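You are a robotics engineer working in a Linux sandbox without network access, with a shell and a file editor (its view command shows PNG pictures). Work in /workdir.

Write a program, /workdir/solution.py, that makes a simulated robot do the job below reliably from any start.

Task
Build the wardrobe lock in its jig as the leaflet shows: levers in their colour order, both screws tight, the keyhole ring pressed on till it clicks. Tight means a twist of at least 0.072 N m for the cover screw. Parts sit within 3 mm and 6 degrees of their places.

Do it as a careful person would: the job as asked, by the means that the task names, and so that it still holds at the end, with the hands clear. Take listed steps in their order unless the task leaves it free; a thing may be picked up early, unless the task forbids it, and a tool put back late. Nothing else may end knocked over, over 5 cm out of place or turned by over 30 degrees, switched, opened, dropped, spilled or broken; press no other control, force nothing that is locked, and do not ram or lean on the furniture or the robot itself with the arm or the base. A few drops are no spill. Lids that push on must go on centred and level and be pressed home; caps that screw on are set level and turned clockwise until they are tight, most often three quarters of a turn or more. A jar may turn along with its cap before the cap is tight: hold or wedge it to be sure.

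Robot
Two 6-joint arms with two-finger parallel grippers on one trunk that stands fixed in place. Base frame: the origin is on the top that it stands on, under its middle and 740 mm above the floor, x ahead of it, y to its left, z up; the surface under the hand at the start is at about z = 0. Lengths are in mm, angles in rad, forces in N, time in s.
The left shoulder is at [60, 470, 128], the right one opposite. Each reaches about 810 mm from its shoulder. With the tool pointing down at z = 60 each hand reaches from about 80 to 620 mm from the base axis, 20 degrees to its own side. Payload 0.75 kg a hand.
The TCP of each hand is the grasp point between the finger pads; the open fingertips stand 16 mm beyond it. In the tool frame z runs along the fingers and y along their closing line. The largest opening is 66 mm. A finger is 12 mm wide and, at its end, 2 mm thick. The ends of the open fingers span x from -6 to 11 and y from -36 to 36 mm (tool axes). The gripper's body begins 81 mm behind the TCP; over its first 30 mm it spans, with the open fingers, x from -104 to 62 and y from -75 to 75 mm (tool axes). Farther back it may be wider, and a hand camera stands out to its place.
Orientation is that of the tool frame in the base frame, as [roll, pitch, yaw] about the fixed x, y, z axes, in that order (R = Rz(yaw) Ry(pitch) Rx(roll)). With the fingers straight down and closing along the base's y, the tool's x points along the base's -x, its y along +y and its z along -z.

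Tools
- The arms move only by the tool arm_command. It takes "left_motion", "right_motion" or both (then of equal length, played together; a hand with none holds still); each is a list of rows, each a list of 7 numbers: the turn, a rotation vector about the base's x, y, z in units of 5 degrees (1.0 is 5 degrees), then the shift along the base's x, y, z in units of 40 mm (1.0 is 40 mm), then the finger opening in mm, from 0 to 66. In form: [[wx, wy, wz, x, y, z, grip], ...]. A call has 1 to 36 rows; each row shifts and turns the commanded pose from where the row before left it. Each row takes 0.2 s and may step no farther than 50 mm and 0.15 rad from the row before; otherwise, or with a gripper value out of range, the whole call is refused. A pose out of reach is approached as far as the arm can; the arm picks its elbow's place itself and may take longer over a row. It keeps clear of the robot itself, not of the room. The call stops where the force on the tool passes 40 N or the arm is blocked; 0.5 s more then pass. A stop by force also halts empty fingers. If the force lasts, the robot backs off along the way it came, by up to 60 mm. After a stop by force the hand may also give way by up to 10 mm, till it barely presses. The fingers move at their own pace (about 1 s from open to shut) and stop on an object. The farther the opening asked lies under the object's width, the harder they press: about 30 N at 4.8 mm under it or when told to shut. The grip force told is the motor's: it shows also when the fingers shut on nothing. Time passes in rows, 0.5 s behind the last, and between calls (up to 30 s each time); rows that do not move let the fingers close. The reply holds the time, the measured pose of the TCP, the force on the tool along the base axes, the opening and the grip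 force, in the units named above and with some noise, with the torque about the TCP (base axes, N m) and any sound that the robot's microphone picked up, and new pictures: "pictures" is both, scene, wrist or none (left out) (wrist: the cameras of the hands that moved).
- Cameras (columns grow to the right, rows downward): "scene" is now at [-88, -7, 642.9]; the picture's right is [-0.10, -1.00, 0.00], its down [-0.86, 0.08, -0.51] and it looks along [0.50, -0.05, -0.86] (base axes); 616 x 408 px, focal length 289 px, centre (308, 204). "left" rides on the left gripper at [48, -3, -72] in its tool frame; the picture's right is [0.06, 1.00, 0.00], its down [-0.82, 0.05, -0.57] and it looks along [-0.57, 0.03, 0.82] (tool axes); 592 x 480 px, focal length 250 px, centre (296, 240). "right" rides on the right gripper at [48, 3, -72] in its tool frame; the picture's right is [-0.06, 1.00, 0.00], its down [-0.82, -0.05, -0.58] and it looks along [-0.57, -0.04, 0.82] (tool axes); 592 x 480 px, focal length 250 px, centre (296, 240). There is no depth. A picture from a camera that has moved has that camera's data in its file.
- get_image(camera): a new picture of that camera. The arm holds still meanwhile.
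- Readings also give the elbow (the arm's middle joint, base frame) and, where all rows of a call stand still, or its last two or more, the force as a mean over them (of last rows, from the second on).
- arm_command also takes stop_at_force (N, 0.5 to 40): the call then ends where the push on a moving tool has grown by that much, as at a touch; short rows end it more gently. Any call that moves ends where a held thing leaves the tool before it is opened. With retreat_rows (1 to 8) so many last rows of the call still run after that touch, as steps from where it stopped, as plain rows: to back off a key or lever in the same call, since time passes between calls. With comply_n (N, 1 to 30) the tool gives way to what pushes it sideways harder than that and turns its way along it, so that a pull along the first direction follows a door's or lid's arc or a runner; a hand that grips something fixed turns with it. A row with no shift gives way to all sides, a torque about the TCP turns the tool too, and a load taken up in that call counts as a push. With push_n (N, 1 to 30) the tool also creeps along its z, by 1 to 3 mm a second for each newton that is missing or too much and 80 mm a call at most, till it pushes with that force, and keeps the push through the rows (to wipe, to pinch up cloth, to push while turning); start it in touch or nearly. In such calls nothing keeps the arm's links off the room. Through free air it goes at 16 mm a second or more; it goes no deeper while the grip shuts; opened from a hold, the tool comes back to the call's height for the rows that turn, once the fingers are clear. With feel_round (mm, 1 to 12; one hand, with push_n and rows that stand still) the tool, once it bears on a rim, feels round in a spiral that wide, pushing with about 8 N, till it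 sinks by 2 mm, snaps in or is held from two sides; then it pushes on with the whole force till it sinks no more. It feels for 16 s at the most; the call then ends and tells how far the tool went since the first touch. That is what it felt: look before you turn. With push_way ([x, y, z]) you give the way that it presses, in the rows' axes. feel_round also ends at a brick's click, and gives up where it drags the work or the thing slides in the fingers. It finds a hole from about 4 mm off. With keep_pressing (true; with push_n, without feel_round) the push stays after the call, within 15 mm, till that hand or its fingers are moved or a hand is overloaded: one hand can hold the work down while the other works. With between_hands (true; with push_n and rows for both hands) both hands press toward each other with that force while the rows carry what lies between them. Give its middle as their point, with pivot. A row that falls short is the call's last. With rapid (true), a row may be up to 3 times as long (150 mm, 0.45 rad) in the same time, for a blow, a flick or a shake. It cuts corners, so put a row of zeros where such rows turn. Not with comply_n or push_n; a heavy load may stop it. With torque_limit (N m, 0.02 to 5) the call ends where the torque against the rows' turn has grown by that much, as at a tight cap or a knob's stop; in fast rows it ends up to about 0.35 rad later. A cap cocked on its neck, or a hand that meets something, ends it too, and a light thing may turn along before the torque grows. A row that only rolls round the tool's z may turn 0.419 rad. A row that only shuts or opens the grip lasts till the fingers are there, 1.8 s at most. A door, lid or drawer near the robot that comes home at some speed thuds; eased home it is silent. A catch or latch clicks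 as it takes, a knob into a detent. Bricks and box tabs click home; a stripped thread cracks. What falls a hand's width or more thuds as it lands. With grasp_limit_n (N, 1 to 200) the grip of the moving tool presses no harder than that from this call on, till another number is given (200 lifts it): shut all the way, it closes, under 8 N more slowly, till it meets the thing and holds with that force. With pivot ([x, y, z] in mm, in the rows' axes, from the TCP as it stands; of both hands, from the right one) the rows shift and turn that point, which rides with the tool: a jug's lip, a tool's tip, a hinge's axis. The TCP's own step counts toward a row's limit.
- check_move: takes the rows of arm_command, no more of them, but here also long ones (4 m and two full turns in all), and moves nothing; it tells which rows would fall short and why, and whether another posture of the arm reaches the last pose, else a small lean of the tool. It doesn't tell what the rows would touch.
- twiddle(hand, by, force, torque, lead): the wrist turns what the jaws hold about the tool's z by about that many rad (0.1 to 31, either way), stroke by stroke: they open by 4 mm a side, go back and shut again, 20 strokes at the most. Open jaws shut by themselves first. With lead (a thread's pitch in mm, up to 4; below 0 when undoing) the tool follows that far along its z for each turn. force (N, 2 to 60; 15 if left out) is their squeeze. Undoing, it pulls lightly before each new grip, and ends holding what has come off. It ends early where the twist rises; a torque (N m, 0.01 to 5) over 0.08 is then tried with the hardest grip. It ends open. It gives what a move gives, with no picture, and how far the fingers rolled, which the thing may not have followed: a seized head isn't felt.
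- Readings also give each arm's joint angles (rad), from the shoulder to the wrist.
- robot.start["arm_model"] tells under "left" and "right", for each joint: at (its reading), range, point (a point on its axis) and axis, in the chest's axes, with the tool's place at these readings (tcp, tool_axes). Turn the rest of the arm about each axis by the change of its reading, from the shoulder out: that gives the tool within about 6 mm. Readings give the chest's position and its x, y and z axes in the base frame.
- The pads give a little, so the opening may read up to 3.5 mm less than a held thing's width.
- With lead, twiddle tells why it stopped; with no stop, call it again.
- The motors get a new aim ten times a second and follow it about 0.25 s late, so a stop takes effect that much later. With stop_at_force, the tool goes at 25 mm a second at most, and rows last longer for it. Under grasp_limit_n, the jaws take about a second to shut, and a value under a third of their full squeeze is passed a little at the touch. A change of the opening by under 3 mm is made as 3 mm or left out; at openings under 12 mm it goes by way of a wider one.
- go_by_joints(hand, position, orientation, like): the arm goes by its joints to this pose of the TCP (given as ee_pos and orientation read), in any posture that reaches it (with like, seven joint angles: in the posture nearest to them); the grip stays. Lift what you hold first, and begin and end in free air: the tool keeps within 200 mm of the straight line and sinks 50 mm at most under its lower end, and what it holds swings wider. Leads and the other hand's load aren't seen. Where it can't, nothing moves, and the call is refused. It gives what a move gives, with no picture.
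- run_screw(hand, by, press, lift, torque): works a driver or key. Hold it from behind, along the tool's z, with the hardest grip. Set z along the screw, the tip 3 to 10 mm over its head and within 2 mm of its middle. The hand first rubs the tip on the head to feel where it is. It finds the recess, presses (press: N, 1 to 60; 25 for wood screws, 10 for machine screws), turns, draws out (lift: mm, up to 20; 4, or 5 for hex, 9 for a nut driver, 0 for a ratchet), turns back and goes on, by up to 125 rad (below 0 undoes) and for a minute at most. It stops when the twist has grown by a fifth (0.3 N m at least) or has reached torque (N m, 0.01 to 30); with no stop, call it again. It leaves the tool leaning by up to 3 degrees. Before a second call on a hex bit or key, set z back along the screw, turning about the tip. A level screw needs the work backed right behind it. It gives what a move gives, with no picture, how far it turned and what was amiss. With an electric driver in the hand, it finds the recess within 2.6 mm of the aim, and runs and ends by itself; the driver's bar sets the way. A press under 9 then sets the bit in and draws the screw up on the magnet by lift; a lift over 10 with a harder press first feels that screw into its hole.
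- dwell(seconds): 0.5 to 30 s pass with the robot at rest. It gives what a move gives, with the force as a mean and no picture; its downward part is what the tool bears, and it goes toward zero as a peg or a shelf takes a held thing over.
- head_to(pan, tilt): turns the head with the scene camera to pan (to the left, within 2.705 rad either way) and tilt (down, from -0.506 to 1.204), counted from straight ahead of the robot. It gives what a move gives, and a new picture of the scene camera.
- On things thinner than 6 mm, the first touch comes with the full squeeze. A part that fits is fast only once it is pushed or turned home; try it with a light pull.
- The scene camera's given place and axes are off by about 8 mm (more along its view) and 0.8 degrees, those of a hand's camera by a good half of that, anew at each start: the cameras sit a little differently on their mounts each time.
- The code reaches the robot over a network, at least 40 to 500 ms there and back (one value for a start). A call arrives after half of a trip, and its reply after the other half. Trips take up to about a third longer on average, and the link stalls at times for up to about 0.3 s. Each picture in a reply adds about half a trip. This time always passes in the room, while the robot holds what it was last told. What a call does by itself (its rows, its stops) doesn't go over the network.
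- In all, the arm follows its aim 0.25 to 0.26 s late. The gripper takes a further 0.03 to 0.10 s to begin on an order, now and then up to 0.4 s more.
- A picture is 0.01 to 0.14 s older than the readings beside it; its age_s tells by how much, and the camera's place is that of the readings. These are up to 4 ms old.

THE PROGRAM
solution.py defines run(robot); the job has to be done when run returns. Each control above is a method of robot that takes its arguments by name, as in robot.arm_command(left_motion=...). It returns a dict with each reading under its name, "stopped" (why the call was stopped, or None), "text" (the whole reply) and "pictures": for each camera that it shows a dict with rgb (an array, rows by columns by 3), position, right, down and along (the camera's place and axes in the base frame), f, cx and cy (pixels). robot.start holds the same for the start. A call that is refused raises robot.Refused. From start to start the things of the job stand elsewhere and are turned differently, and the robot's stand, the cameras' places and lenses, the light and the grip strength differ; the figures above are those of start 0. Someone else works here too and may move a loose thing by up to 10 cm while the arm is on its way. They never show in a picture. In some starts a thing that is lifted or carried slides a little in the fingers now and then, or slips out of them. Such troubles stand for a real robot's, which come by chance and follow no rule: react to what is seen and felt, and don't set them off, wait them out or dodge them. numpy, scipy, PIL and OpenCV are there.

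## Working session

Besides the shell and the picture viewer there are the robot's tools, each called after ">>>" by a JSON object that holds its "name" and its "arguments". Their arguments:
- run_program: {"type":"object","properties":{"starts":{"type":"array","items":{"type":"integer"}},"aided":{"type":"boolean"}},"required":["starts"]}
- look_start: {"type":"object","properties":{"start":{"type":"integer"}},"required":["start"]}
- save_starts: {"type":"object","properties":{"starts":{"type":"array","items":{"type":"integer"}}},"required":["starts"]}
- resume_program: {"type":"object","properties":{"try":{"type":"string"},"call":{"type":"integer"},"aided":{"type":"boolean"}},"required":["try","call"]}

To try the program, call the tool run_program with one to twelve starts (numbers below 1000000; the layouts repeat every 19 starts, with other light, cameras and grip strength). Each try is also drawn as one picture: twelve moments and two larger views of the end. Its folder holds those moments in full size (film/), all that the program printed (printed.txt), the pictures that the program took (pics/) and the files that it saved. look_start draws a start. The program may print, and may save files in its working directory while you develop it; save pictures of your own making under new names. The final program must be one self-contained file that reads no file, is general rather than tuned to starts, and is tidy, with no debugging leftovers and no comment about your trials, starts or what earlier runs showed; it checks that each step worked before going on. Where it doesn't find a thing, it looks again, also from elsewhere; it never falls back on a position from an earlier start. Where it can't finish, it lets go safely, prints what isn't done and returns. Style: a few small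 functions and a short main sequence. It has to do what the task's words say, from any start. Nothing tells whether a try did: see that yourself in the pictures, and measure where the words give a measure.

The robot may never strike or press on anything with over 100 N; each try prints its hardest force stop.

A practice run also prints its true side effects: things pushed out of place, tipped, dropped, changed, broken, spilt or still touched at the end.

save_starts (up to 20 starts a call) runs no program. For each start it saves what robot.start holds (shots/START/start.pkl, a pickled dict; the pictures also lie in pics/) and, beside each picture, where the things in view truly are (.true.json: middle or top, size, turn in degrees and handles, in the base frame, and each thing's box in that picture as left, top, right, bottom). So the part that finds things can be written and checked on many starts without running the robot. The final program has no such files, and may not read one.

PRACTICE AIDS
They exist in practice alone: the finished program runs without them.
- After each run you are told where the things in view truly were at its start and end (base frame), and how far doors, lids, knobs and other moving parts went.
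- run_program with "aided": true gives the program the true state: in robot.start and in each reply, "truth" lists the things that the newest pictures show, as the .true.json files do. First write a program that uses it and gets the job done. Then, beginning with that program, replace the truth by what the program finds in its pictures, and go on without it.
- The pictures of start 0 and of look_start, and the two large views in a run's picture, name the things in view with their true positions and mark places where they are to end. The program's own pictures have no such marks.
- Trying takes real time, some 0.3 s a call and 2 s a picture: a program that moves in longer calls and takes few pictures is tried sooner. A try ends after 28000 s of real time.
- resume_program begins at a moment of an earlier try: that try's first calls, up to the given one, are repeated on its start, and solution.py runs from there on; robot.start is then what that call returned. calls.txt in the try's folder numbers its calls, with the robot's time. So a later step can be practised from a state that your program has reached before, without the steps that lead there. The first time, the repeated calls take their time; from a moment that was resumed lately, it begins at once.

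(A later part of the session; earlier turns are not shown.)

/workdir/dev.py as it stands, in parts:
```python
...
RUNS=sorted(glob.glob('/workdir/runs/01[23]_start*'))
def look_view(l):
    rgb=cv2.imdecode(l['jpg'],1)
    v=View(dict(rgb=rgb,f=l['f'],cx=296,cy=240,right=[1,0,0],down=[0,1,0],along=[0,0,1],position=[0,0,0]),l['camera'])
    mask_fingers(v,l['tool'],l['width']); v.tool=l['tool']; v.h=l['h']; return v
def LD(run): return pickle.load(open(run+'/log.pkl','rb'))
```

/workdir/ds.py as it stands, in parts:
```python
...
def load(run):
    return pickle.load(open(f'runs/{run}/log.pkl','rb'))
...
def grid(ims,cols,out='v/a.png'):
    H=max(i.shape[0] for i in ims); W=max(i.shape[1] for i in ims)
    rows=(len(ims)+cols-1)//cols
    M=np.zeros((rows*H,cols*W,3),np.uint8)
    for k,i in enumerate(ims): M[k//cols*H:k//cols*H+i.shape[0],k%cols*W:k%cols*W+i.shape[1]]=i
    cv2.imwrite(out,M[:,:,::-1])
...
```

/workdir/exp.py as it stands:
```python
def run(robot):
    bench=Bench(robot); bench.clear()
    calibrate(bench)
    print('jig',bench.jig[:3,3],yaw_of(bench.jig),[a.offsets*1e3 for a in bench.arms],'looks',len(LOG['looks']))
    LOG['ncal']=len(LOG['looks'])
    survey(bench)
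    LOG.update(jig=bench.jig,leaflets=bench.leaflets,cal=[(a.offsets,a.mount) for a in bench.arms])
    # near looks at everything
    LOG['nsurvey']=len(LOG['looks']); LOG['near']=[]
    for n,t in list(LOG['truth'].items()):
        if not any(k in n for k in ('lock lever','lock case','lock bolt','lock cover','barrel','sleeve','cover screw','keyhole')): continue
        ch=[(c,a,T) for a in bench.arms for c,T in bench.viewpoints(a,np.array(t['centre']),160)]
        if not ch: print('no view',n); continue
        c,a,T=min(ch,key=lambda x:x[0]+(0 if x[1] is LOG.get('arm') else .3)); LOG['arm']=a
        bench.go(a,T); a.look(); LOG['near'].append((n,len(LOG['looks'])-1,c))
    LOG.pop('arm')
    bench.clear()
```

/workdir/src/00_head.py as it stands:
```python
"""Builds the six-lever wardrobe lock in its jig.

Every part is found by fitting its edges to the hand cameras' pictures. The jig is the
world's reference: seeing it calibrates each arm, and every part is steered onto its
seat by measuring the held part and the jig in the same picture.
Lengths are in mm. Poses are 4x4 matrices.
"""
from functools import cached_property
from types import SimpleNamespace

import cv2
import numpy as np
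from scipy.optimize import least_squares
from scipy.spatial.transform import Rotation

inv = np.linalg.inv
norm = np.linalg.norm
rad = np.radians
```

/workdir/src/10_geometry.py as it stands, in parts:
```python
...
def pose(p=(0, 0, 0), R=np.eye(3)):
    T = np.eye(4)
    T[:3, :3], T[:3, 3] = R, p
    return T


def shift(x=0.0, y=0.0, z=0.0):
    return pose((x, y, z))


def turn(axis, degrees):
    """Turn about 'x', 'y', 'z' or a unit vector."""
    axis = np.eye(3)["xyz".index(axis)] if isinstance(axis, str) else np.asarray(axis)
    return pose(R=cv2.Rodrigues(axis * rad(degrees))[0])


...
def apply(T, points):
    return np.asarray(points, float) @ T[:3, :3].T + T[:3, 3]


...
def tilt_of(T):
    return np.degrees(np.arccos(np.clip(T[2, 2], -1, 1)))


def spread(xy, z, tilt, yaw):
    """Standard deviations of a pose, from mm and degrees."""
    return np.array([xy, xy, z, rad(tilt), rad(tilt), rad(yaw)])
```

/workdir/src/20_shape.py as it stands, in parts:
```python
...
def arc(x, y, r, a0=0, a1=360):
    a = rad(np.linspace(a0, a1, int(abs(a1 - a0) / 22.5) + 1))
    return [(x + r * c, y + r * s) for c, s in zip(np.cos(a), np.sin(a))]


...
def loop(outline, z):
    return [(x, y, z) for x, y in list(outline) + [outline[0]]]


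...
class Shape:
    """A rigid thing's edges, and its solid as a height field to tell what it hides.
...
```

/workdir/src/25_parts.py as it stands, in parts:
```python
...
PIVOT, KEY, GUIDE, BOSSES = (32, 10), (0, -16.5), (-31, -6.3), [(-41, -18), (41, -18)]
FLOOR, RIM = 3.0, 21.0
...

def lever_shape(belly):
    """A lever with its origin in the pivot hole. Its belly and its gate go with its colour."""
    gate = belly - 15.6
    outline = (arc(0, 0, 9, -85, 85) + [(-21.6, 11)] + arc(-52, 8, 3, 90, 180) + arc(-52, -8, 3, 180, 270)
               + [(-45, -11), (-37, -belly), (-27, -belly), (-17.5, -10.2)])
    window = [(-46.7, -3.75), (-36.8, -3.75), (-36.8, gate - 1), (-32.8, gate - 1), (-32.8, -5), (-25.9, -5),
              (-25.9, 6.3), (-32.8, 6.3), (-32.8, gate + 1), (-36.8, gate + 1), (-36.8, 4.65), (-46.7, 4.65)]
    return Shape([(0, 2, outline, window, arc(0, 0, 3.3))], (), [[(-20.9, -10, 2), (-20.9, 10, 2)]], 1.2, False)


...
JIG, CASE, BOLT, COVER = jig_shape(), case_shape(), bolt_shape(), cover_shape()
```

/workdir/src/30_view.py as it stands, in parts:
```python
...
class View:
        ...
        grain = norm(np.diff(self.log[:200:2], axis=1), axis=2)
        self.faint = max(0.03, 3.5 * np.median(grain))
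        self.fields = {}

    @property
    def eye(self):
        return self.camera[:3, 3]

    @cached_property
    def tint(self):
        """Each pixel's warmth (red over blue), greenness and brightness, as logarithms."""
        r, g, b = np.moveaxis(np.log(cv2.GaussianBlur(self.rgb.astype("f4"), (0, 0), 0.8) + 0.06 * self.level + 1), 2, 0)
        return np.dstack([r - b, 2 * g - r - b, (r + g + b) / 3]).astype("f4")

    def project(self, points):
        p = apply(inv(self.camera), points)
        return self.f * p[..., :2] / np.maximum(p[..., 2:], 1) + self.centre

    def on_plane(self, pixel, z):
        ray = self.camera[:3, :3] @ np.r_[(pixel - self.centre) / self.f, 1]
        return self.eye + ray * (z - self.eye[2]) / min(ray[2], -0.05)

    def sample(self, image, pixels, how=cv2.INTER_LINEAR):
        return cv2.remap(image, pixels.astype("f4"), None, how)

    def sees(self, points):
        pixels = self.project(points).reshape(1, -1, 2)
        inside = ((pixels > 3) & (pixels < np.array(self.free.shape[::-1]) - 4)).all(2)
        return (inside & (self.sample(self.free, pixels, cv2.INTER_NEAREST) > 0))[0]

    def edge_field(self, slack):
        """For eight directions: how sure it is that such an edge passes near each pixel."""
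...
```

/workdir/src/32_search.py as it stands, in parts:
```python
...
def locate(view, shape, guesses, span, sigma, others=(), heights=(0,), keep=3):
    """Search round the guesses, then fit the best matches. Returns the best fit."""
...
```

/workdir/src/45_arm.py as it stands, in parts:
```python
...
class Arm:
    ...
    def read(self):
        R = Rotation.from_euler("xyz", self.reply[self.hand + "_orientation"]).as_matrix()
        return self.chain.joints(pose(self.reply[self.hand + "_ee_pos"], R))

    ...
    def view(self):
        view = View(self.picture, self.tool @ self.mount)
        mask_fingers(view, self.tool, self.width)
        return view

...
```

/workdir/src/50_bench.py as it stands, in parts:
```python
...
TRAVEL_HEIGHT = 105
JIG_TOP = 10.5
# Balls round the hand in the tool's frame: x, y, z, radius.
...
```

View /workdir/v/a.png

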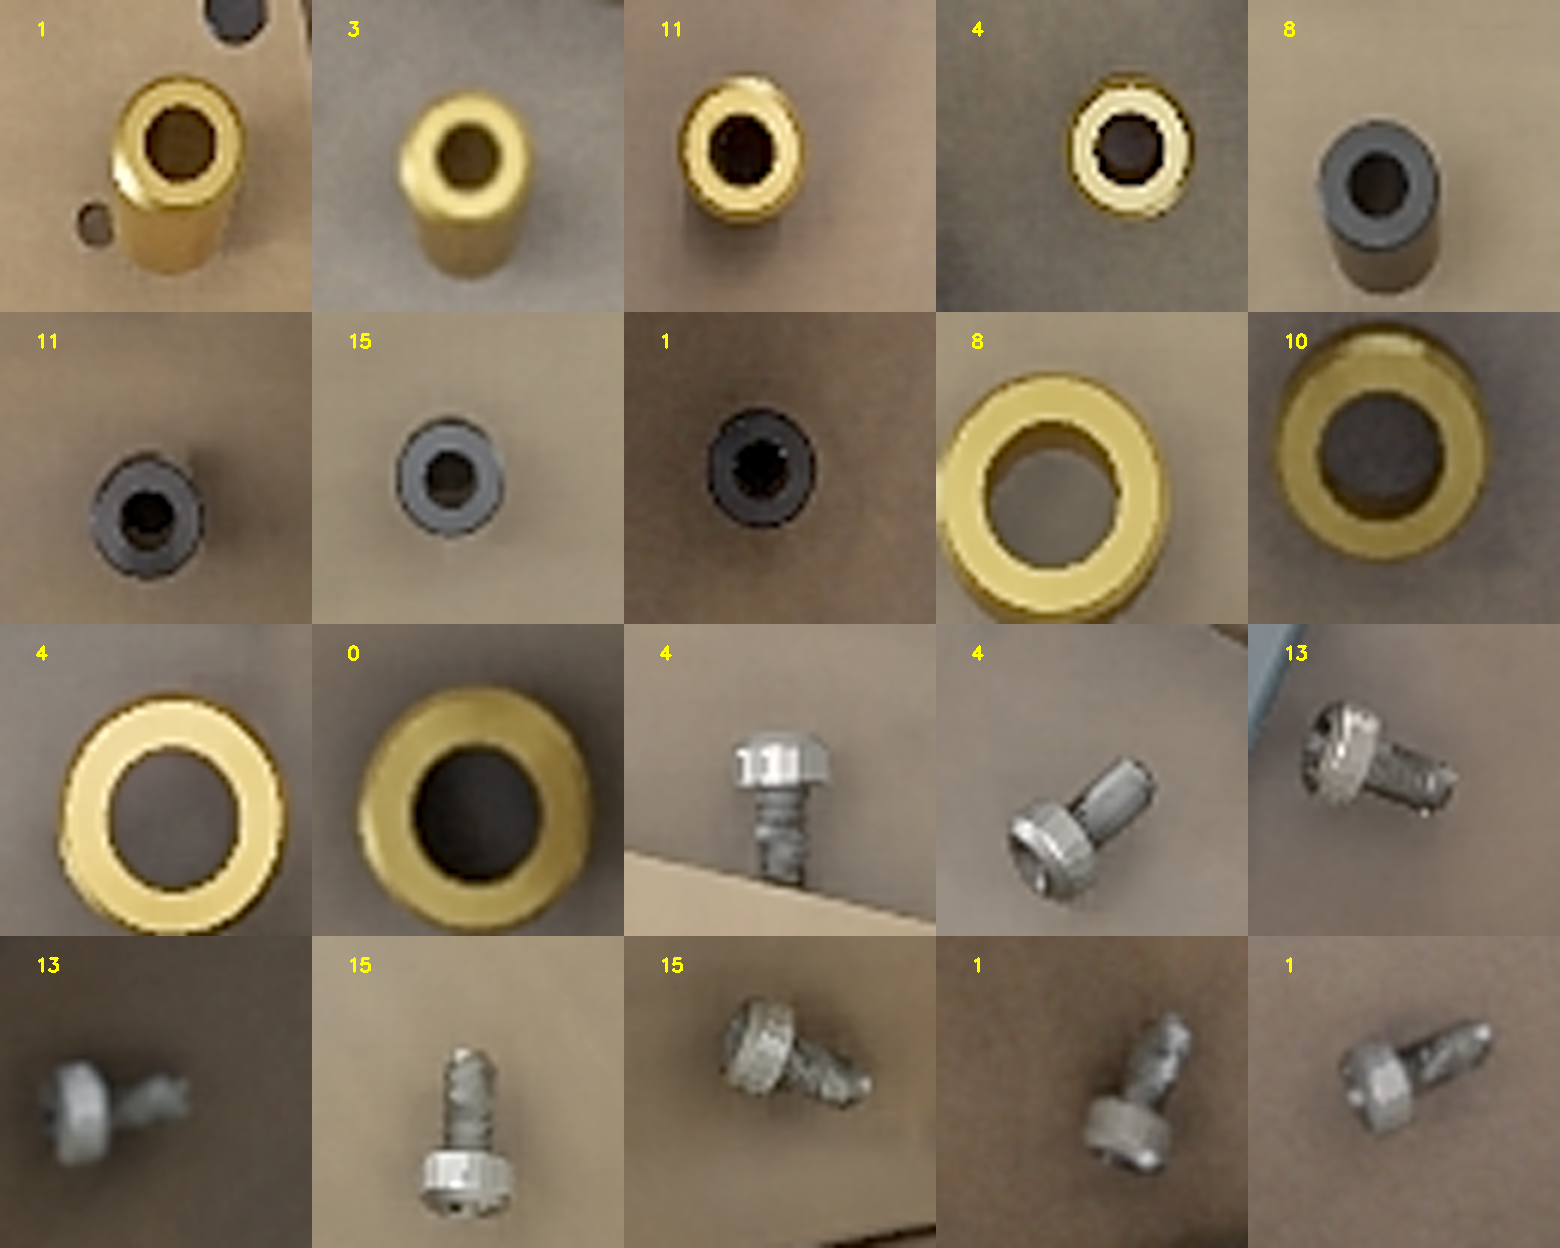

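```bash
cd /workdir && cat >> src/25_parts.py <<'E'
BARREL = Shape(lathes=[(0, 0, 3.3, [(6, 0), (6, 26.7), (5.3, 28)])], lines=[loop(arc(0, 0, 6), 26.7)])
SLEEVE = Shape(lathes=[(0, 0, 2.8, [(5.3, 0), (5.3, 17)])])
RING = Shape(lathes=[(0, 0, 6.1, [(11, 0), (11, 7), (10.2, 8)])], lines=[loop(arc(0, 0, 11), 7), loop(arc(0, 0, 6.1), 0)])
SCREW = Shape(lathes=[(0, 0, 0, [(1.6, 0), (2.4, 1.3), (2.4, 9), (4.5, 9), (4.5, 12.7), (3.4, 14)])],
              lines=[loop(arc(0, 0, 4.5), z) for z in (9, 12.7)], step=1)
E
cat > t.py <<'E'
from dev import *
from scipy.signal import find_peaks
for key,sh,top in (('barrel',BARREL,28),('sleeve',SLEEVE,17),('ring',RING,8)):
  prof=[]
  for r in RUNS:
    L=LD(r)
    for n,i,c in L['near']:
        if key in n:
            t=L['truth'][n]; v=look_view(L['looks'][i]); T=shift(*t['centre'][:2],t['foot_top_z'][0])
            f=locate(v,sh,[T],22,spread(3,.1,.1,.1))
            rs=np.arange(1,13,.1); a=np.linspace(0,6.28,60)
            P=np.stack([rs[None]*np.cos(a)[:,None],rs[None]*np.sin(a)[:,None],0*rs[None]*a[:,None]+top],-1)
            s=v.sample(v.log,v.project(apply(f.T,P))); g=norm(np.gradient(s,axis=1),axis=2).mean(0)
            pk=find_peaks(g,prominence=g.max()*.15)[0]
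            g2=locate(v,sh,[T],22,spread(3,8,.1,.1))
            print(key,r[-7:],'%.2f'%f.score,f.count,(f.T-T)[:3,3],rs[pk],'free z %.1f %.2f'%((g2.T-T)[2,3],g2.score))
E
python t.py
```

```text
barrel start11 0.59 70 [-8.67  3.73 -0.  ] [3.  5.2] free z -5.1 0.66
barrel start17 0.56 63 [-2.08 -1.49 -0.  ] [2.6] free z -4.7 0.58
barrel _start0 0.51 70 [-1.02  3.29 -0.  ] [2.5 5.4] free z -6.0 0.62
barrel _start1 0.74 76 [-0.9  -2.47  0.  ] [3.1 4.8] free z 0.0 0.74
barrel start10 0.49 75 [-0.43 -4.41 -0.  ] [2.7 5.4] free z -5.3 0.56
barrel start12 0.47 63 [-3.12 -0.96 -0.  ] [2.6 5.3] free z -5.6 0.56
barrel start13 0.55 73 [ 7.19 -5.59 -0.  ] [2.6 5.3] free z -3.3 0.61
barrel start14 0.52 70 [ 0.9  -1.85  0.  ] [2.5 5.8] free z 1.6 0.52
barrel start15 0.65 70 [ 3.25  1.07 -0.  ] [3.  5.1] free z -3.5 0.67
barrel _start2 0.60 73 [-1.9   3.33 -0.  ] [2.8 5.7] free z -3.4 0.62
barrel _start3 0.50 75 [-0.49 -0.18 -0.  ] [3.  5.2] free z -7.4 0.69
barrel _start4 0.70 72 [ 0.98  0.32 -0.  ] [3.  5.1] free z -5.2 0.68
barrel _start6 0.66 71 [-2.93 -3.84 -0.  ] [3.  5.9] free z -1.1 0.67
barrel _start8 0.57 72 [ 7.71  4.28 -0.  ] [3.  5.1] free z -6.4 0.62
sleeve start11 0.79 46 [-7.98  5.52 -0.  ] [2.6 5.4] free z -1.1 0.81
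sleeve start17 0.78 48 [-1.19 -1.23  0.  ] [2.4 5.3] free z 0.9 0.78
sleeve _start0 0.80 37 [-0.31  2.14 -0.  ] [2.5 5.2] free z -0.8 0.81
sleeve _start1 0.82 45 [-1.4  -1.69  0.  ] [2.6 5.5] free z 4.2 0.86
sleeve start10 0.72 45 [ 0.49 -5.04  0.  ] [2.5 5.4] free z 1.4 0.73
sleeve start12 0.69 44 [-2.45 -4.17 -0.  ] [2.5 5.2] free z -2.1 0.72
sleeve start13 0.66 46 [ 9.28 -5.69 -0.  ] [2.2 5.2] free z -2.0 0.67
sleeve start14 0.61 37 [ 1.82 -4.14 -0.  ] [2.2 5.3] free z -1.6 0.60
sleeve start15 0.79 46 [ 5.99 -2.68  0.  ] [2.6 5.6] free z 2.7 0.79
sleeve _start2 0.72 45 [-3.09  1.55  0.  ] [2.7 5.5] free z 5.6 0.82
sleeve _start3 0.72 43 [ 0.63 -0.52  0.  ] [2.8 5.4] free z 3.2 0.73
sleeve _start4 0.80 46 [2.48 0.84 0.  ] [2.7 5.4] free z 0.9 0.80
sleeve _start6 0.85 45 [-5.81 -5.31 -0.  ] [2.6 5.3] free z -1.0 0.85
sleeve _start8 0.90 70 [ 6.62  3.62 -0.  ] [2.6 5.3] free z -0.6 0.91
ring start11 0.65 143 [-4.53  5.03 -0.  ] [ 6.1 10. ] free z -1.8 0.65
ring start17 0.64 140 [-2.22 -0.82 -0.  ] [ 6. 10.] free z -3.0 0.70
ring _start0 0.73 143 [-0.15  1.78 -0.  ] [ 6.1 10.9] free z 0.3 0.73
ring _start1 0.62 132 [-1.75  0.09 -0.  ] [6.1 9.9] free z -3.6 0.67
ring start10 0.51 148 [-1.07 -0.94 -0.  ] [6.2 9.8] free z -6.0 0.69
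ring start12 0.57 139 [-1.3  -3.33 -0.  ] [ 5.9 10.1] free z -3.7 0.66
ring start13 0.64 144 [11.74  1.85 -0.  ] [6.2 9.8] free z -3.5 0.69
ring start14 0.64 135 [-1.65 -0.05 -0.  ] [6.1 9.9] free z -1.7 0.66
ring start15 0.64 141 [ 3.6   0.57 -0.  ] [6.2 9.8] free z -5.4 0.61
ring _start2 0.65 135 [-5.03  3.68 -0.  ] [6.  9.9] free z -2.9 0.67
ring _start3 0.62 135 [ 0.42 -0.33 -0.  ] [ 5.9 10.1] free z -4.4 0.69
ring _start4 0.67 132 [1.63 0.53 0.  ] [6.2 9.9] free z -1.5 0.67
ring _start6 0.65 144 [-2.47 -1.43 -0.  ] [6.2 9.9] free z -4.3 0.60
ring _start8 0.61 149 [ 6.84  4.24 -0.  ] [ 6.2 10.2] free z -5.6 0.60
```

```bash
cd /workdir && python - <<'E'
s=open('src/25_parts.py').read()
s=s.replace("(0, 0, 3.3, [(6, 0), (6, 26.7), (5.3, 28)])], lines=[loop(arc(0, 0, 6), 26.7)]","(0, 0, 3.05, [(5.9, 0), (5.9, 26.7), (5.1, 28)])], lines=[loop(arc(0, 0, 5.9), 26.7)]")
s=s.replace("(0, 0, 2.8, [(5.3, 0), (5.3, 17)])","(0, 0, 2.6, [(5.35, 0), (5.35, 17)])")
s=s.replace("[(11, 0), (11, 7), (10.2, 8)])], lines=[loop(arc(0, 0, 11), 7),","[(10.9, 0), (10.9, 6.8), (9.9, 8)])], lines=[loop(arc(0, 0, 10.9), 6.8),")
open('src/25_parts.py','w').write(s)
E
cat > gt.py <<'E'
from dev import *
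from multiprocessing import Pool
BELLY=dict(white=13,purple=14,black=15,red=16,green=17,blue=18)
LEV={c:lever_shape(b) for c,b in BELLY.items()}
def spec(n):
    if 'lever' in n: c=n.split()[0]; return c,LEV[c],(-23,(11-BELLY[c])/2,1)
    for k,sh,c in (('case',CASE,(0,0,14.5)),('bolt',BOLT,(0,0,8.5)),('screw',SCREW,(0,0,7)),('cover',COVER,(0,0,1)),('barrel',BARREL,(0,0,14)),('sleeve',SLEEVE,(0,0,8.5)),('ring',RING,(0,0,4))):
        if k in n: return k,sh,c
def one(r):
    L=LD(r); out=[]
    for n,i,c in L['near']:
        k,sh,c=spec(n); t=L['truth'][n]; v=look_view(L['looks'][i]); C=shift(*t['centre']); back=shift(*(-np.array(c)))
        if k=='screw': G=[C@turn('z',a)@turn('y',75)@back for a in range(0,360,15)]; sig=spread(3,1,3,.01)
        elif k in('barrel','sleeve','ring'): G=[C@back]; sig=spread(3,1,.5,.01)
        else:
            G=[C@turn('z',t['yaw'])@turn([np.cos(a),np.sin(a),0],t['tilt'])@back for a in (np.arange(0,6.2,.52) if t['tilt']>1 else [0])]; sig=spread(3,2,2,3)
        f=locate(v,sh,G,18,sig,keep=5)
        out.append(dict(kind=k,T=f.T,i=i,score=f.score,count=f.count,truth=t,err=apply(f.T,c)-t['centre']))
    return out
if __name__=='__main__':
    with Pool(2) as p: R=p.map(one,RUNS)
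    GT=dict(zip(RUNS,R)); pickle.dump(GT,open('gt.pkl','wb'))
    for r,o in GT.items():
        print(r[-7:],' '.join('%s %.2f/%.1f'%(x['kind'][:4],x['score'],x['err'][2]) for x in o))
        for x in o:
            if x['truth']['tilt']>1 and x['kind']!='screw': print('      ',x['kind'],x['truth']['tilt'],Rotation.from_matrix(x['T'][:3,:3]).as_euler('xyz',degrees=True).round(0),x['T'][2,3].round(1))
E
time python gt.py
```

```text
start11 case 0.85/-0.7 bolt 0.83/1.1 slee 0.84/0.1 barr 0.66/-0.1 red 0.83/-1.1 whit 0.93/0.3 blue 0.86/-0.2 purp 0.84/-1.1 gree 0.83/-0.7 blac 0.83/-0.3 cove 0.94/-0.3 scre 0.53/-1.1 ring 0.66/0.5 scre 0.60/-1.3
start17 case 0.81/-0.7 bolt 0.82/-1.7 barr 0.61/0.0 red 0.80/-0.7 whit 0.88/-0.1 blue 0.80/-0.5 purp 0.78/-2.2 gree 0.82/-0.9 blac 0.73/-2.0 cove 0.95/-2.6 ring 0.67/0.0 slee 0.84/-0.0 scre 0.59/-0.8 scre 0.57/0.6
       case 7 [  3.  -5. -34.] 5.9
       purple 24 [ 24.  -0. -97.] 15.6
       black 25 [ 25.  -1. -93.] 16.4
_start0 case 0.86/-0.6 bolt 0.86/0.3 barr 0.60/-0.0 red 0.82/-0.3 whit 0.91/1.2 blue 0.85/0.3 purp 0.84/-0.3 gree 0.86/-0.1 blac 0.79/0.2 cove 0.94/0.0 scre 0.63/-0.1 scre 0.54/-0.3 ring 0.70/0.2 slee 0.82/-0.1
       case 8 [ 0. -8.  3.] 6.0
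_start1 case 0.82/-1.2 bolt 0.85/-0.3 slee 0.92/0.1 barr 0.81/-0.0 red 0.85/-2.4 whit 0.90/-0.9 blue 0.85/-1.6 purp 0.85/-1.9 gree 0.85/-0.6 blac 0.82/-2.0 cove 0.94/-0.6 scre 0.54/0.1 ring 0.71/0.0 scre 0.57/-0.3
       case 12 [  1. -12.  -4.] 10.7
start10 case 0.86/-1.6 bolt 0.80/0.7 barr 0.55/-0.1 red 0.85/-0.2 whit 0.89/0.4 blue 0.82/-1.4 purp 0.85/-0.5 gree 0.84/-0.2 blac 0.78/-0.9 cove 0.92/-2.5 scre 0.61/-0.7 scre 0.62/-0.8 ring 0.68/-0.4 slee 0.81/0.1
       blue 45 [-46.  -0. -91.] 18.4
start12 case 0.76/-1.3 bolt 0.86/-1.4 slee 0.71/-0.1 barr 0.55/0.0 red 0.80/-1.0 whit 0.91/-0.5 blue 0.80/-0.5 purp 0.82/-1.2 gree 0.85/-1.4 blac 0.82/-2.4 cove 0.95/-1.8 scre 0.50/-0.9 scre 0.48/-0.3 ring 0.63/-0.0
       case 7 [  4.  -6. -34.] 6.3
       black 26 [ 26.   0. -98.] 16.5
start13 case 0.81/-1.6 bolt 0.81/-1.6 barr 0.61/-0.1 red 0.82/-1.6 whit 0.90/-0.4 blue 0.80/-0.9 purp 0.85/-1.5 gree 0.83/-0.5 blac 0.80/-1.6 cove 0.90/-1.4 scre 0.60/-0.1 ring 0.75/-0.2 slee 0.66/-0.1 scre 0.63/-0.4
start14 case 0.79/-1.1 bolt 0.85/-0.2 slee 0.71/0.0 barr 0.51/-0.0 red 0.79/-0.5 whit 0.85/0.9 blue 0.76/0.1 purp 0.85/-0.5 gree 0.80/0.4 blac 0.75/-0.9 cove 0.92/-1.1 scre 0.52/-0.5 ring 0.67/0.2 scre 0.57/-0.1
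start15 case 0.88/-0.5 bolt 0.85/-0.0 slee 0.86/0.1 barr 0.70/0.1 red 0.82/0.4 whit 0.93/0.7 blue 0.84/0.2 purp 0.82/0.4 gree 0.86/0.1 blac 0.82/0.3 cove 0.92/-0.2 scre 0.65/0.2 ring 0.71/0.4 scre 0.53/0.3
_start2 case 0.86/-1.2 bolt 0.86/-0.5 slee 0.79/0.1 barr 0.64/0.0 red 0.79/-0.8 whit 0.85/0.3 blue 0.85/-0.1 purp 0.83/-0.9 gree 0.64/1.1 blac 0.75/-0.6 cove 0.95/-0.8 scre 0.55/0.1 ring 0.66/0.1 scre 0.52/-0.5
       green 36 [-34.   1. -89.] 19.0
_start3 case 0.80/-1.8 bolt 0.85/-1.4 slee 0.77/0.1 barr 0.63/-0.1 red 0.80/-1.6 whit 0.86/-0.6 blue 0.83/-1.2 purp 0.87/-1.3 gree 0.83/-1.3 blac 0.81/-1.3 cove 0.95/-2.2 scre 0.60/0.5 ring 0.64/-0.1 scre 0.58/0.1
_start4 case 0.88/-0.9 bolt 0.83/-0.7 slee 0.83/-0.0 barr 0.75/0.0 red 0.81/-1.5 whit 0.93/-0.1 blue 0.84/-0.5 purp 0.82/-1.4 gree 0.87/-0.5 blac 0.83/-0.2 cove 0.92/-0.9 scre 0.55/0.7 scre 0.62/0.0 ring 0.69/0.4
       case 6 [-2. -6. 14.] 5.7
_start6 case 0.86/-0.6 bolt 0.83/-1.2 slee 0.89/-0.0 red 0.75/-0.7 whit 0.87/0.5 blue 0.78/-0.4 purp 0.83/-1.1 gree 0.79/-0.9 blac 0.73/-0.5 cove 0.93/-1.6 scre 0.52/-0.4 ring 0.68/0.3 barr 0.76/0.0 scre 0.65/-1.1
       case 7 [  0.  -7. -10.] 6.0
_start8 case 0.89/-1.2 bolt 0.83/-0.7 slee 0.91/-0.2 barr 0.66/-0.1 red 0.77/0.4 whit 0.83/1.1 blue 0.75/0.5 purp 0.83/-0.1 gree 0.80/0.0 blac 0.68/0.3 cove 0.94/-0.5 ring 0.65/0.1 scre 0.61/-1.1 scre 0.58/0.8
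real	0m26.313s
user	0m44.075s
sys	0m1.449s
```

```bash
cd /workdir && sed -i 's/^JIG_TOP = 10.5/JIG_TOP = 11.5/' src/50_bench.py && cat > t.py <<'E'
from gt import *
GT=pickle.load(open('gt.pkl','rb'))
ringp=lambda r,z:[(x,y,z) for x,y in arc(0,0,r)[:-1:2]]
P=dict(case=[(x,y,3) for x in(-30,-15,0,15,30) for y in(-8,0,14)],bolt=[(x,y,2) for x in(-15,10,20,30) for y in(-2,6)]+[(x,y,15.7) for x in(-48,-36) for y in(-5,5)],
 cover=[(x,y,2) for x in(-40,-20,0,20,42) for y in(-5,3,20)],barrel=ringp(4.2,28),sleeve=ringp(4,17),ring=ringp(8,8),screw=[(0,0,z) for z in(3,5,7,10,11,12)])
for c in BELLY: P[c]=[(-51,y,2) for y in(-6,0,6)]+[(x,y,2) for x in(-44,-36,-28) for y in(-8,8.3)]
P['nose']=[(x,y,2) for x in(-15,-8) for y in(-5,0,5)]
def one(r):
    L=LD(r); out=[]
    for i in list(range(L['ncal'],len(L['looks']))):
        v=look_view(L['looks'][i])
        for g in GT[r]:
            if i>=L['nsurvey'] and i!=g['i']: continue
            k=g['kind']; pts=apply(g['T'],P[k]); 
            if not v.sees(pts).all() or norm(pts[0]-v.eye)>400: continue
            sh=spec(k+(' lever' if k in BELLY else ''))[1]
            f=locate(v,sh,[g['T']],6,spread(2,1,1,1),keep=2)
            if f.score<.4: continue
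            big=60 if k in('case','bolt','cover') else 35 if k in BELLY else 18 if k=='ring' else 14
            c=apply(f.T,P[k]).mean(0); around=np.array(ringp(big,0))+c*[1,1,0]+[0,0,12 if big>20 else 0]
            bg=np.median(v.sample(v.tint,v.project(around)[None])[0],0)
            for kk in [k]+['nose']*(k in BELLY):
                out.append((kk,r,i,i>=L['nsurvey'],np.median(v.sample(v.tint,v.project(apply(f.T,P[kk]))[None])[0],0),bg,f.score))
    return out
with Pool(2) as p: R=sum(p.map(one,RUNS),[])
pickle.dump(R,open('tints.pkl','wb'))
for k in P:
    A=np.array([np.r_[x[4][:2],x[4]-x[5],x[6]] for x in R if x[0]==k])
    print('%-7s'%k,len(A),' | '.join(str(np.percentile(A[:,j],[3,50,97])) for j in range(6)))
A=np.array([x[5] for x in R]); print('bg',np.percentile(A[:,:2],[1,10,50,90,99],axis=0).T)
import matplotlib
E
time python t.py
```

```text
case    44 [-0.1  -0.03  0.06] | [-0.03 -0.01  0.04] | [-0.43 -0.36 -0.24] | [-0.08 -0.05 -0.02] | [-0.04  0.14  0.43] | [0.72 0.83 0.89]
bolt    42 [-0.06  0.02  0.15] | [-0.02  0.01  0.05] | [-0.36 -0.33 -0.05] | [-0.11 -0.08 -0.02] | [0.05 0.21 0.52] | [0.65 0.82 0.88]
cover   43 [-0.09  0.02  0.11] | [-0.01  0.02  0.06] | [-0.43 -0.36 -0.31] | [-0.12 -0.09 -0.06] | [0.06 0.3  0.61] | [0.77 0.92 0.96]
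barrel  61 [0.38 0.61 0.81] | [0.21 0.35 0.49] | [0.09 0.29 0.5 ] | [0.17 0.3  0.42] | [-0.12  0.27  0.65] | [0.54 0.72 0.83]
sleeve  54 [-0.11  0.07  0.3 ] | [-0.08 -0.03  0.06] | [-0.41 -0.22 -0.09] | [-0.12 -0.07 -0.04] | [-0.91 -0.44 -0.1 ] | [0.46 0.72 0.91]
ring    56 [0.27 0.66 0.99] | [0.16 0.4  0.6 ] | [0.04 0.38 0.62] | [0.13 0.36 0.55] | [0.07 0.35 0.64] | [0.64 0.73 0.81]
screw   109 [-0.04  0.07  0.23] | [-0.01  0.02  0.06] | [-0.38 -0.24 -0.08] | [-0.07 -0.02  0.02] | [-0.3   0.1   0.44] | [0.45 0.59 0.75]
white   47 [-0.04  0.02  0.07] | [-0.02  0.    0.03] | [-0.41 -0.34 -0.29] | [-0.1  -0.08 -0.06] | [0.41 0.52 0.6 ] | [0.72 0.88 0.95]
purple  50 [-0.28 -0.17 -0.08] | [-0.93 -0.64 -0.37] | [-0.66 -0.54 -0.42] | [-1.06 -0.76 -0.48] | [-0.17 -0.05  0.05] | [0.7  0.83 0.88]
black   47 [-0.08  0.03  0.13] | [-0.07 -0.02  0.02] | [-0.42 -0.34 -0.26] | [-0.16 -0.13 -0.1 ] | [-0.75 -0.36 -0.13] | [0.69 0.81 0.89]
red     49 [0.46 0.68 1.07] | [-0.9  -0.65 -0.39] | [0.14 0.31 0.68] | [-1.   -0.74 -0.52] | [-0.36 -0.17 -0.05] | [0.69 0.8  0.86]
green   41 [-0.13 -0.02  0.06] | [0.43 0.6  1.12] | [-0.43 -0.39 -0.3 ] | [0.32 0.5  1.  ] | [-0.45 -0.12 -0.01] | [0.71 0.81 0.87]
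blue    46 [-0.89 -0.56 -0.31] | [-0.16 -0.08  0.  ] | [-1.2  -0.91 -0.65] | [-0.27 -0.19 -0.1 ] | [-0.26 -0.1  -0.01] | [0.67 0.82 0.88]
nose    280 [0.22 0.73 1.07] | [0.13 0.47 0.6 ] | [-0.09  0.37  0.66] | [0.02 0.37 0.5 ] | [-0.52  0.07  0.42] | [0.69 0.83 0.93]
bg [[ 0.14  0.26  0.35  0.44  0.51]
 [-0.02  0.02  0.09  0.13  0.16]]Traceback (most recent call last):
  File "/workdir/t.py", line 31, in <module>
    import matplotlib
ModuleNotFoundError: No module named 'matplotlib'

real	0m37.685s
user	1m2.685s
sys	0m2.022s
```

```bash
cd /workdir && python - <<'E'
s=open('src/30_view.py').read()
s=s.replace('''    def project(self, points):''','''    @cached_property
    def contrast(self):
        """The tint less that of the bare wood nearby."""
        wood = (self.tint[..., :1] > 0.15) & (np.abs(self.tint[..., 1:2] - 0.08) < 0.11) & (self.free[..., None] > 0)
        sums = np.dstack([self.tint * wood, wood]).astype("f4")
        sums = cv2.blur(sums, (51, 51)) + 0.05 * sums.mean((0, 1)) + 1e-6
        return self.tint - sums[..., :3] / sums[..., 3:]

    def likeness(self, paint, points):
        """How well the picture has the paint's contrast at the points, from 0 to 1."""
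        pixels, paint = self.project(points), np.array(paint)
        tolerance = np.r_[0.05 + 0.33 * np.abs(paint[:2]), 0.38]
        off = (self.sample(self.contrast, pixels) - paint) / tolerance
        return np.exp(-0.5 * (off ** 2).sum(-1)) * self.sample(self.free, pixels, cv2.INTER_NEAREST)

    def project(self, points):''')
open('src/30_view.py','w').write(s)
s=open('src/25_parts.py').read()
s=s[:s.index('def lever_shape')]+s[s.index('def lever_shape'):]
open('src/25_parts.py','w').write(s)
E
cat > src/27_catalog.py <<'E'


@dataclass(eq=False)
class Part:
    """What the program knows of a part. Points are in the part's own frame."""
    name: str
    shape: Shape
    seat: np.ndarray  # its pose in the lock
    entry: float  # how far above its seat it first meets the lock
    keys: list  # the points that have to be lined up
    grip: tuple  # the point between the pads
    depth: float  # how far the fingertips reach past that point
    width: float
    paint: tuple  # its tint against that of wood
    patch: list  # points that show the paint
    size: float  # the breadth of the painted patch
    levels: tuple  # heights at which it may rest
    rests: tuple = (np.eye(4),)  # the ways it may lie
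    leans: tuple = ()  # further tilts that it may have
    round: bool = False

    @property
    def middle(self):
        return np.mean(self.patch, 0)


STEEL, BRASS = (-0.35, -0.07, 0.25), (0.33, 0.35, 0.3)
LEVERS = [("red", 16, (0.35, -0.75, -0.17)), ("white", 13, (-0.34, -0.08, 0.55)), ("blue", 18, (-0.91, -0.19, -0.1)),
          ("purple", 14, (-0.54, -0.76, -0.05)), ("green", 17, (-0.39, 0.58, -0.15)), ("black", 15, (-0.34, -0.13, -0.4))]


def dots(xs, ys, z):
    return [(x, y, z) for x in xs for y in ys]


def list_parts():
    """The parts in the leaflet's order."""
    propped = [turn("x", a) @ turn("y", b) for a in (-7, 0, 7) for b in (-7, 0, 7)]
    rolled = [turn("x", a) for a in (-45, -33, -20, 0, 20, 33, 45)]
    parts = [
        Part("case", CASE, np.eye(4), 9.7, dots((-25, 25), [0], 0), (0, 0, 15), 6, 58,
             STEEL, dots(range(-30, 31, 15), (-9, 0, 14), FLOOR), 44, (0, 10), leans=propped),
        Part("bolt", BOLT, shift(-11, 10, FLOOR), 26, [(-41, 0, 0), (15, 0, 0)], (-50, 0, 10), 4, 19.6,
             STEEL, dots((-15, 10, 22, 32), (-2, 6), 2) + dots((-48, -36), (-5, 5), 15.7), 18, (0, 12, 22), leans=propped),
        Part("key barrel", BARREL, shift(*KEY, FLOOR), 14.5, [(0, 0, 0)], (0, 0, 22), 4.5, 12,
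             BRASS, loop(arc(0, 0, 4.2), 28), 10, (0, 10), round=True),
        Part("guide sleeve", SLEEVE, shift(*GUIDE, FLOOR), 14.5, [(0, 0, 0)], (0, 0, 13.5), 3.5, 10.7,
             (-0.26, -0.07, -0.5), loop(arc(0, 0, 4), 17), 10, (0, 10), round=True)]
    for i, (colour, belly, paint) in enumerate(LEVERS):
        z = FLOOR + 2 + 2 * i
        parts.append(Part(colour + " lever", lever_shape(belly), shift(*PIVOT, z), 29 - z, [(0, 0, 0)], (-5, 0, 1), 3.5, 19,
                          paint, dots([-51], (-6, 0, 6), 2) + dots((-44, -36, -28), (-8, 8.3), 2), 22, (0, 12, 22), leans=rolled))
    parts.append(Part("cover", COVER, shift(z=RIM), 10, [(*KEY, 0), (*PIVOT, 0)], (0, 0, 1), 3.5, 58,
                      STEEL, dots((-40, -20, 0, 20, 42), (-5, 3, 20), 2), 44, (0, 12, 22), leans=propped))
    for side, boss in zip(("first", "second"), BOSSES):
        parts.append(Part(side + " screw", SCREW, shift(*boss, RIM - 7), 9, [(0, 0, 0)], (0, 0, 11), 2.5, 9,
                          (-0.27, -0.03, 0.1), [(0, 0, z) for z in (3, 5, 7, 10, 11, 12)], 8, (0, 10),
                          rests=[shift(z=1.9) @ turn("y", 75)], round=True))
    parts.append(Part("keyhole ring", RING, shift(*KEY, RIM + 2), 8, [(0, 0, 0)], (0, 0, 4.5), 3, 22,
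                      BRASS, loop(arc(0, 0, 8), 8), 20, (0, 10), round=True))
    return parts
E
sed -i 's/^from functools/from dataclasses import dataclass\nfrom functools/' src/00_head.py
cat > src/60_find.py <<'E'


# ---------------------------------------------------------------- finding the parts

TABLE = np.stack(np.meshgrid(np.arange(-100, 620, 2), np.arange(-420, 420, 2), [0]), -1)[:, :, 0]


def painted_spots(view, part, allowed):
    """Allowed places on the table that show the part's paint in its size, each with a score."""
    spots = TABLE + (0, 0, np.mean(part.levels) + apply(part.rests[0], part.middle)[2])
    like = view.likeness(part.paint, spots).astype("f4")
    n = int(part.size / 4) * 2 + 1
    score = (cv2.blur(like, (n, n)) - 0.8 * cv2.blur(like, (2 * n + 3,) * 2)) * allowed
    score *= np.minimum(1, 330 / norm(spots - view.eye, axis=2)) ** 2
    peaks = (score > 0.03) & (score == cv2.dilate(score, np.ones((n + 6,) * 2)))
    return list(zip(score[peaks], spots[peaks]))


def judge(view, part, fit):
    """Add to a fit how well the part's paint shows there, and so how sure it is to be the part."""
    patch = apply(fit.T, part.patch)
    shown = view.sees(patch)
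    fit.paint = view.likeness(part.paint, patch[None])[0, shown].mean() if shown.sum() > 2 else 0
    fit.belief = fit.score * min(1, fit.paint / 0.5) ** 0.5 * np.mean(shown) ** 0.3
    return fit


def recognise(view, part, spot):
    """The part's best fit with its paint about the spot, however it is turned."""
    length = norm(part.shape.points - part.middle, axis=1).max()
    guesses = []
    for rest in part.rests:
        upright = part.round and tilt_of(rest) < 1
        for level in part.levels:
            middle = apply(rest, part.middle)
            place = view.on_plane(view.project(spot), level + middle[2])
            for yaw in [0] if upright else np.arange(0, 360, min(20, 300 / length)):
                guesses.append(pose(place) @ turn("z", yaw) @ pose(-middle) @ rest)
    sigma = spread(3, 1.5, 1.5, 0.01) if part.round else spread(4, 4, 3, 3)
    fit = locate(view, part.shape, guesses, max(6, length - part.size * 0.8), sigma, keep=4)
    about = pose(part.middle)
    for _ in range(2 if part.leans else 0):
        leaning = [fit.T @ about @ lean @ inv(about) for lean in part.leans]
        other = locate(view, part.shape, leaning, 5, sigma, heights=(-4, 0, 4), keep=4)
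        if other.merit < fit.merit + 0.02:
            break
        fit = other
    return judge(view, part, fit)
E
cat > t.py <<'E'
from gt import *
GT=pickle.load(open('gt.pkl','rb'))
PARTS=list_parts()
def kind(p): return p.name.split()[0] if 'lever' in p.name else p.name.split()[-1]
def one(r):
    L=LD(r); V=[look_view(l) for l in L['looks'][L['ncal']:L['nsurvey']]]; out=[]
    q=apply(inv(L['jig']),TABLE); lf=L['leaflets']
    foot=lf[np.abs(lf[:,1]-TABLE[:,0,1:2]).argmin(1),0]
    allowed=~((abs(q[...,0])<85)&(abs(q[...,1])<47))&(TABLE[...,0]<foot[:,None]+5)&(norm(TABLE,axis=2)>55)
    for p in PARTS:
        if p.name=='second screw': continue
        C=sorted([(s,x,v) for v in V for s,x in painted_spots(v,p,allowed)],key=lambda c:-c[0])
        D=[]
        for c in C:
            if all(norm(c[1]-d[1])>p.size+8 for d in D): D.append(c)
            if len(D)>40: break
        for g in GT[r]:
            if g['kind']!=kind(p): continue
            m=apply(g['T'],p.middle); ok=[norm((c[1]-m)[:2])<max(14,50*(p.name=='bolt'),p.size*.6) for c in D]
            k=ok.index(True) if any(ok) else -1
            out.append('%s %d/%.2f'%(kind(p)[:4],k,D[k][0]))
    return r[-7:]+' '+' '.join(out)
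with Pool(2) as p: print('\n'.join(p.map(one,RUNS)))
E
time python t.py
```

```text
start11 case 2/0.45 bolt 0/0.62 barr 5/0.45 slee 2/0.48 red 0/0.41 whit 0/0.57 blue 0/0.47 purp 0/0.53 gree 0/0.32 blac 0/0.47 cove -1/0.05 scre 38/0.28 scre 20/0.34 ring 6/0.20
start17 case -1/0.03 bolt 0/0.64 barr 6/0.34 slee 0/0.54 red 0/0.39 whit 0/0.59 blue 0/0.52 purp 0/0.37 gree 0/0.34 blac 0/0.44 cove -1/0.03 scre 3/0.45 scre 7/0.41 ring 6/0.26
_start0 case -1/0.04 bolt 0/0.63 barr 6/0.44 slee 5/0.42 red 0/0.19 whit 3/0.57 blue 0/0.48 purp 0/0.39 gree 0/0.50 blac 0/0.45 cove -1/0.04 scre 5/0.44 scre 3/0.46 ring 4/0.39
_start1 case 0/0.49 bolt 0/0.63 barr 8/0.41 slee 2/0.47 red 0/0.46 whit 3/0.58 blue 0/0.47 purp 0/0.47 gree 0/0.50 blac 0/0.49 cove -1/0.04 scre 2/0.46 scre 19/0.34 ring 6/0.41
start10 case 2/0.45 bolt 0/0.59 barr 5/0.40 slee 3/0.41 red 0/0.48 whit 2/0.58 blue 1/0.26 purp 0/0.44 gree 0/0.49 blac 0/0.48 cove -1/0.04 scre 4/0.40 scre 15/0.34 ring 4/0.38
start12 case 2/0.44 bolt 0/0.65 barr 3/0.50 slee 1/0.44 red 0/0.31 whit 0/0.58 blue 0/0.53 purp 0/0.54 gree 0/0.51 blac 0/0.51 cove -1/0.05 scre 2/0.46 scre 1/0.51 ring 6/0.35
start13 case 2/0.51 bolt 1/0.60 barr 14/0.19 slee 21/0.32 red 0/0.48 whit 5/0.60 blue 0/0.53 purp 0/0.56 gree 0/0.41 blac 0/0.52 cove -1/0.04 scre 16/0.34 scre -1/0.28 ring 5/0.30
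start14 case 2/0.46 bolt 0/0.62 barr 4/0.53 slee 5/0.42 red 0/0.45 whit 3/0.59 blue 0/0.53 purp 0/0.60 gree 0/0.49 blac 0/0.48 cove -1/0.04 scre 21/0.30 scre 1/0.43 ring 6/0.35
start15 case -1/0.07 bolt 0/0.60 barr 7/0.29 slee 2/0.46 red 0/0.45 whit 5/0.54 blue 0/0.45 purp 0/0.52 gree 0/0.44 blac 0/0.43 cove -1/0.05 scre 11/0.41 scre -1/0.33 ring 4/0.43
_start2 case 2/0.51 bolt 0/0.60 barr 5/0.45 slee 6/0.41 red 0/0.47 whit 0/0.60 blue 0/0.52 purp 0/0.55 gree 0/0.16 blac 0/0.51 cove 1/0.57 scre -1/0.29 scre 21/0.33 ring 5/0.26
_start3 case -1/0.06 bolt 0/0.59 barr 4/0.49 slee 1/0.53 red 0/0.47 whit 2/0.56 blue 0/0.53 purp 0/0.54 gree 0/0.50 blac 0/0.54 cove -1/0.06 scre 0/0.51 scre 1/0.46 ring 6/0.35
_start4 case 2/0.50 bolt 0/0.64 barr 6/0.37 slee 13/0.41 red 0/0.48 whit 4/0.51 blue 0/0.53 purp 0/0.56 gree 0/0.48 blac 0/0.48 cove -1/0.05 scre 33/0.32 scre -1/0.31 ring 5/0.33
_start6 case 2/0.56 bolt 0/0.70 barr 7/0.42 slee 14/0.39 red 0/0.40 whit 4/0.50 blue 0/0.49 purp 0/0.52 gree 0/0.41 blac 0/0.41 cove -1/0.05 scre 37/0.36 scre 6/0.44 ring 5/0.36
_start8 case 1/0.52 bolt 0/0.62 barr 6/0.44 slee 1/0.47 red 0/0.43 whit 0/0.59 blue 0/0.54 purp 0/0.43 gree 0/0.47 blac 2/0.37 cove -1/0.04 scre 7/0.44 scre 22/0.33 ring 6/0.35
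real	0m18.840s
user	0m27.645s
sys	0m1.223s
```

```bash
cd /workdir && cat > t2.py <<'E'
from gt import *
PARTS={p.name:p for p in list_parts()}
ims=[]
for k in (13,4):
    r=[x for x in RUNS if x.endswith('start%d'%k)][0]
    L=LD(r); V=[look_view(l) for l in L['looks'][L['ncal']:L['nsurvey']]]
    q=apply(inv(L['jig']),TABLE); lf=L['leaflets']
    foot=lf[np.abs(lf[:,1]-TABLE[:,0,1:2]).argmin(1),0]
    allowed=~((abs(q[...,0])<85)&(abs(q[...,1])<47))&(TABLE[...,0]<foot[:,None]+5)&(norm(TABLE,axis=2)>55)
    for v in V[:6]:
        im=(255*(v.rgb/255.)**.7).astype('u1')
        for n,col in (('first screw',(255,0,0)),('guide sleeve',(0,255,0))):
            for s,x in painted_spots(v,PARTS[n],allowed):
                if s>.28: cv2.circle(im,v.project(x).astype(int),9,col,1)
        for n,t in L['truth'].items():
            if 'cover screw' in n: cv2.circle(im,v.project(t['centre']).astype(int),20,(0,255,255),1)
        ims.append(cv2.resize(im,None,fx=.8,fy=.8,interpolation=cv2.INTER_AREA))
grid(ims,4)
E
python t2.py
```

```text
(no output)
```

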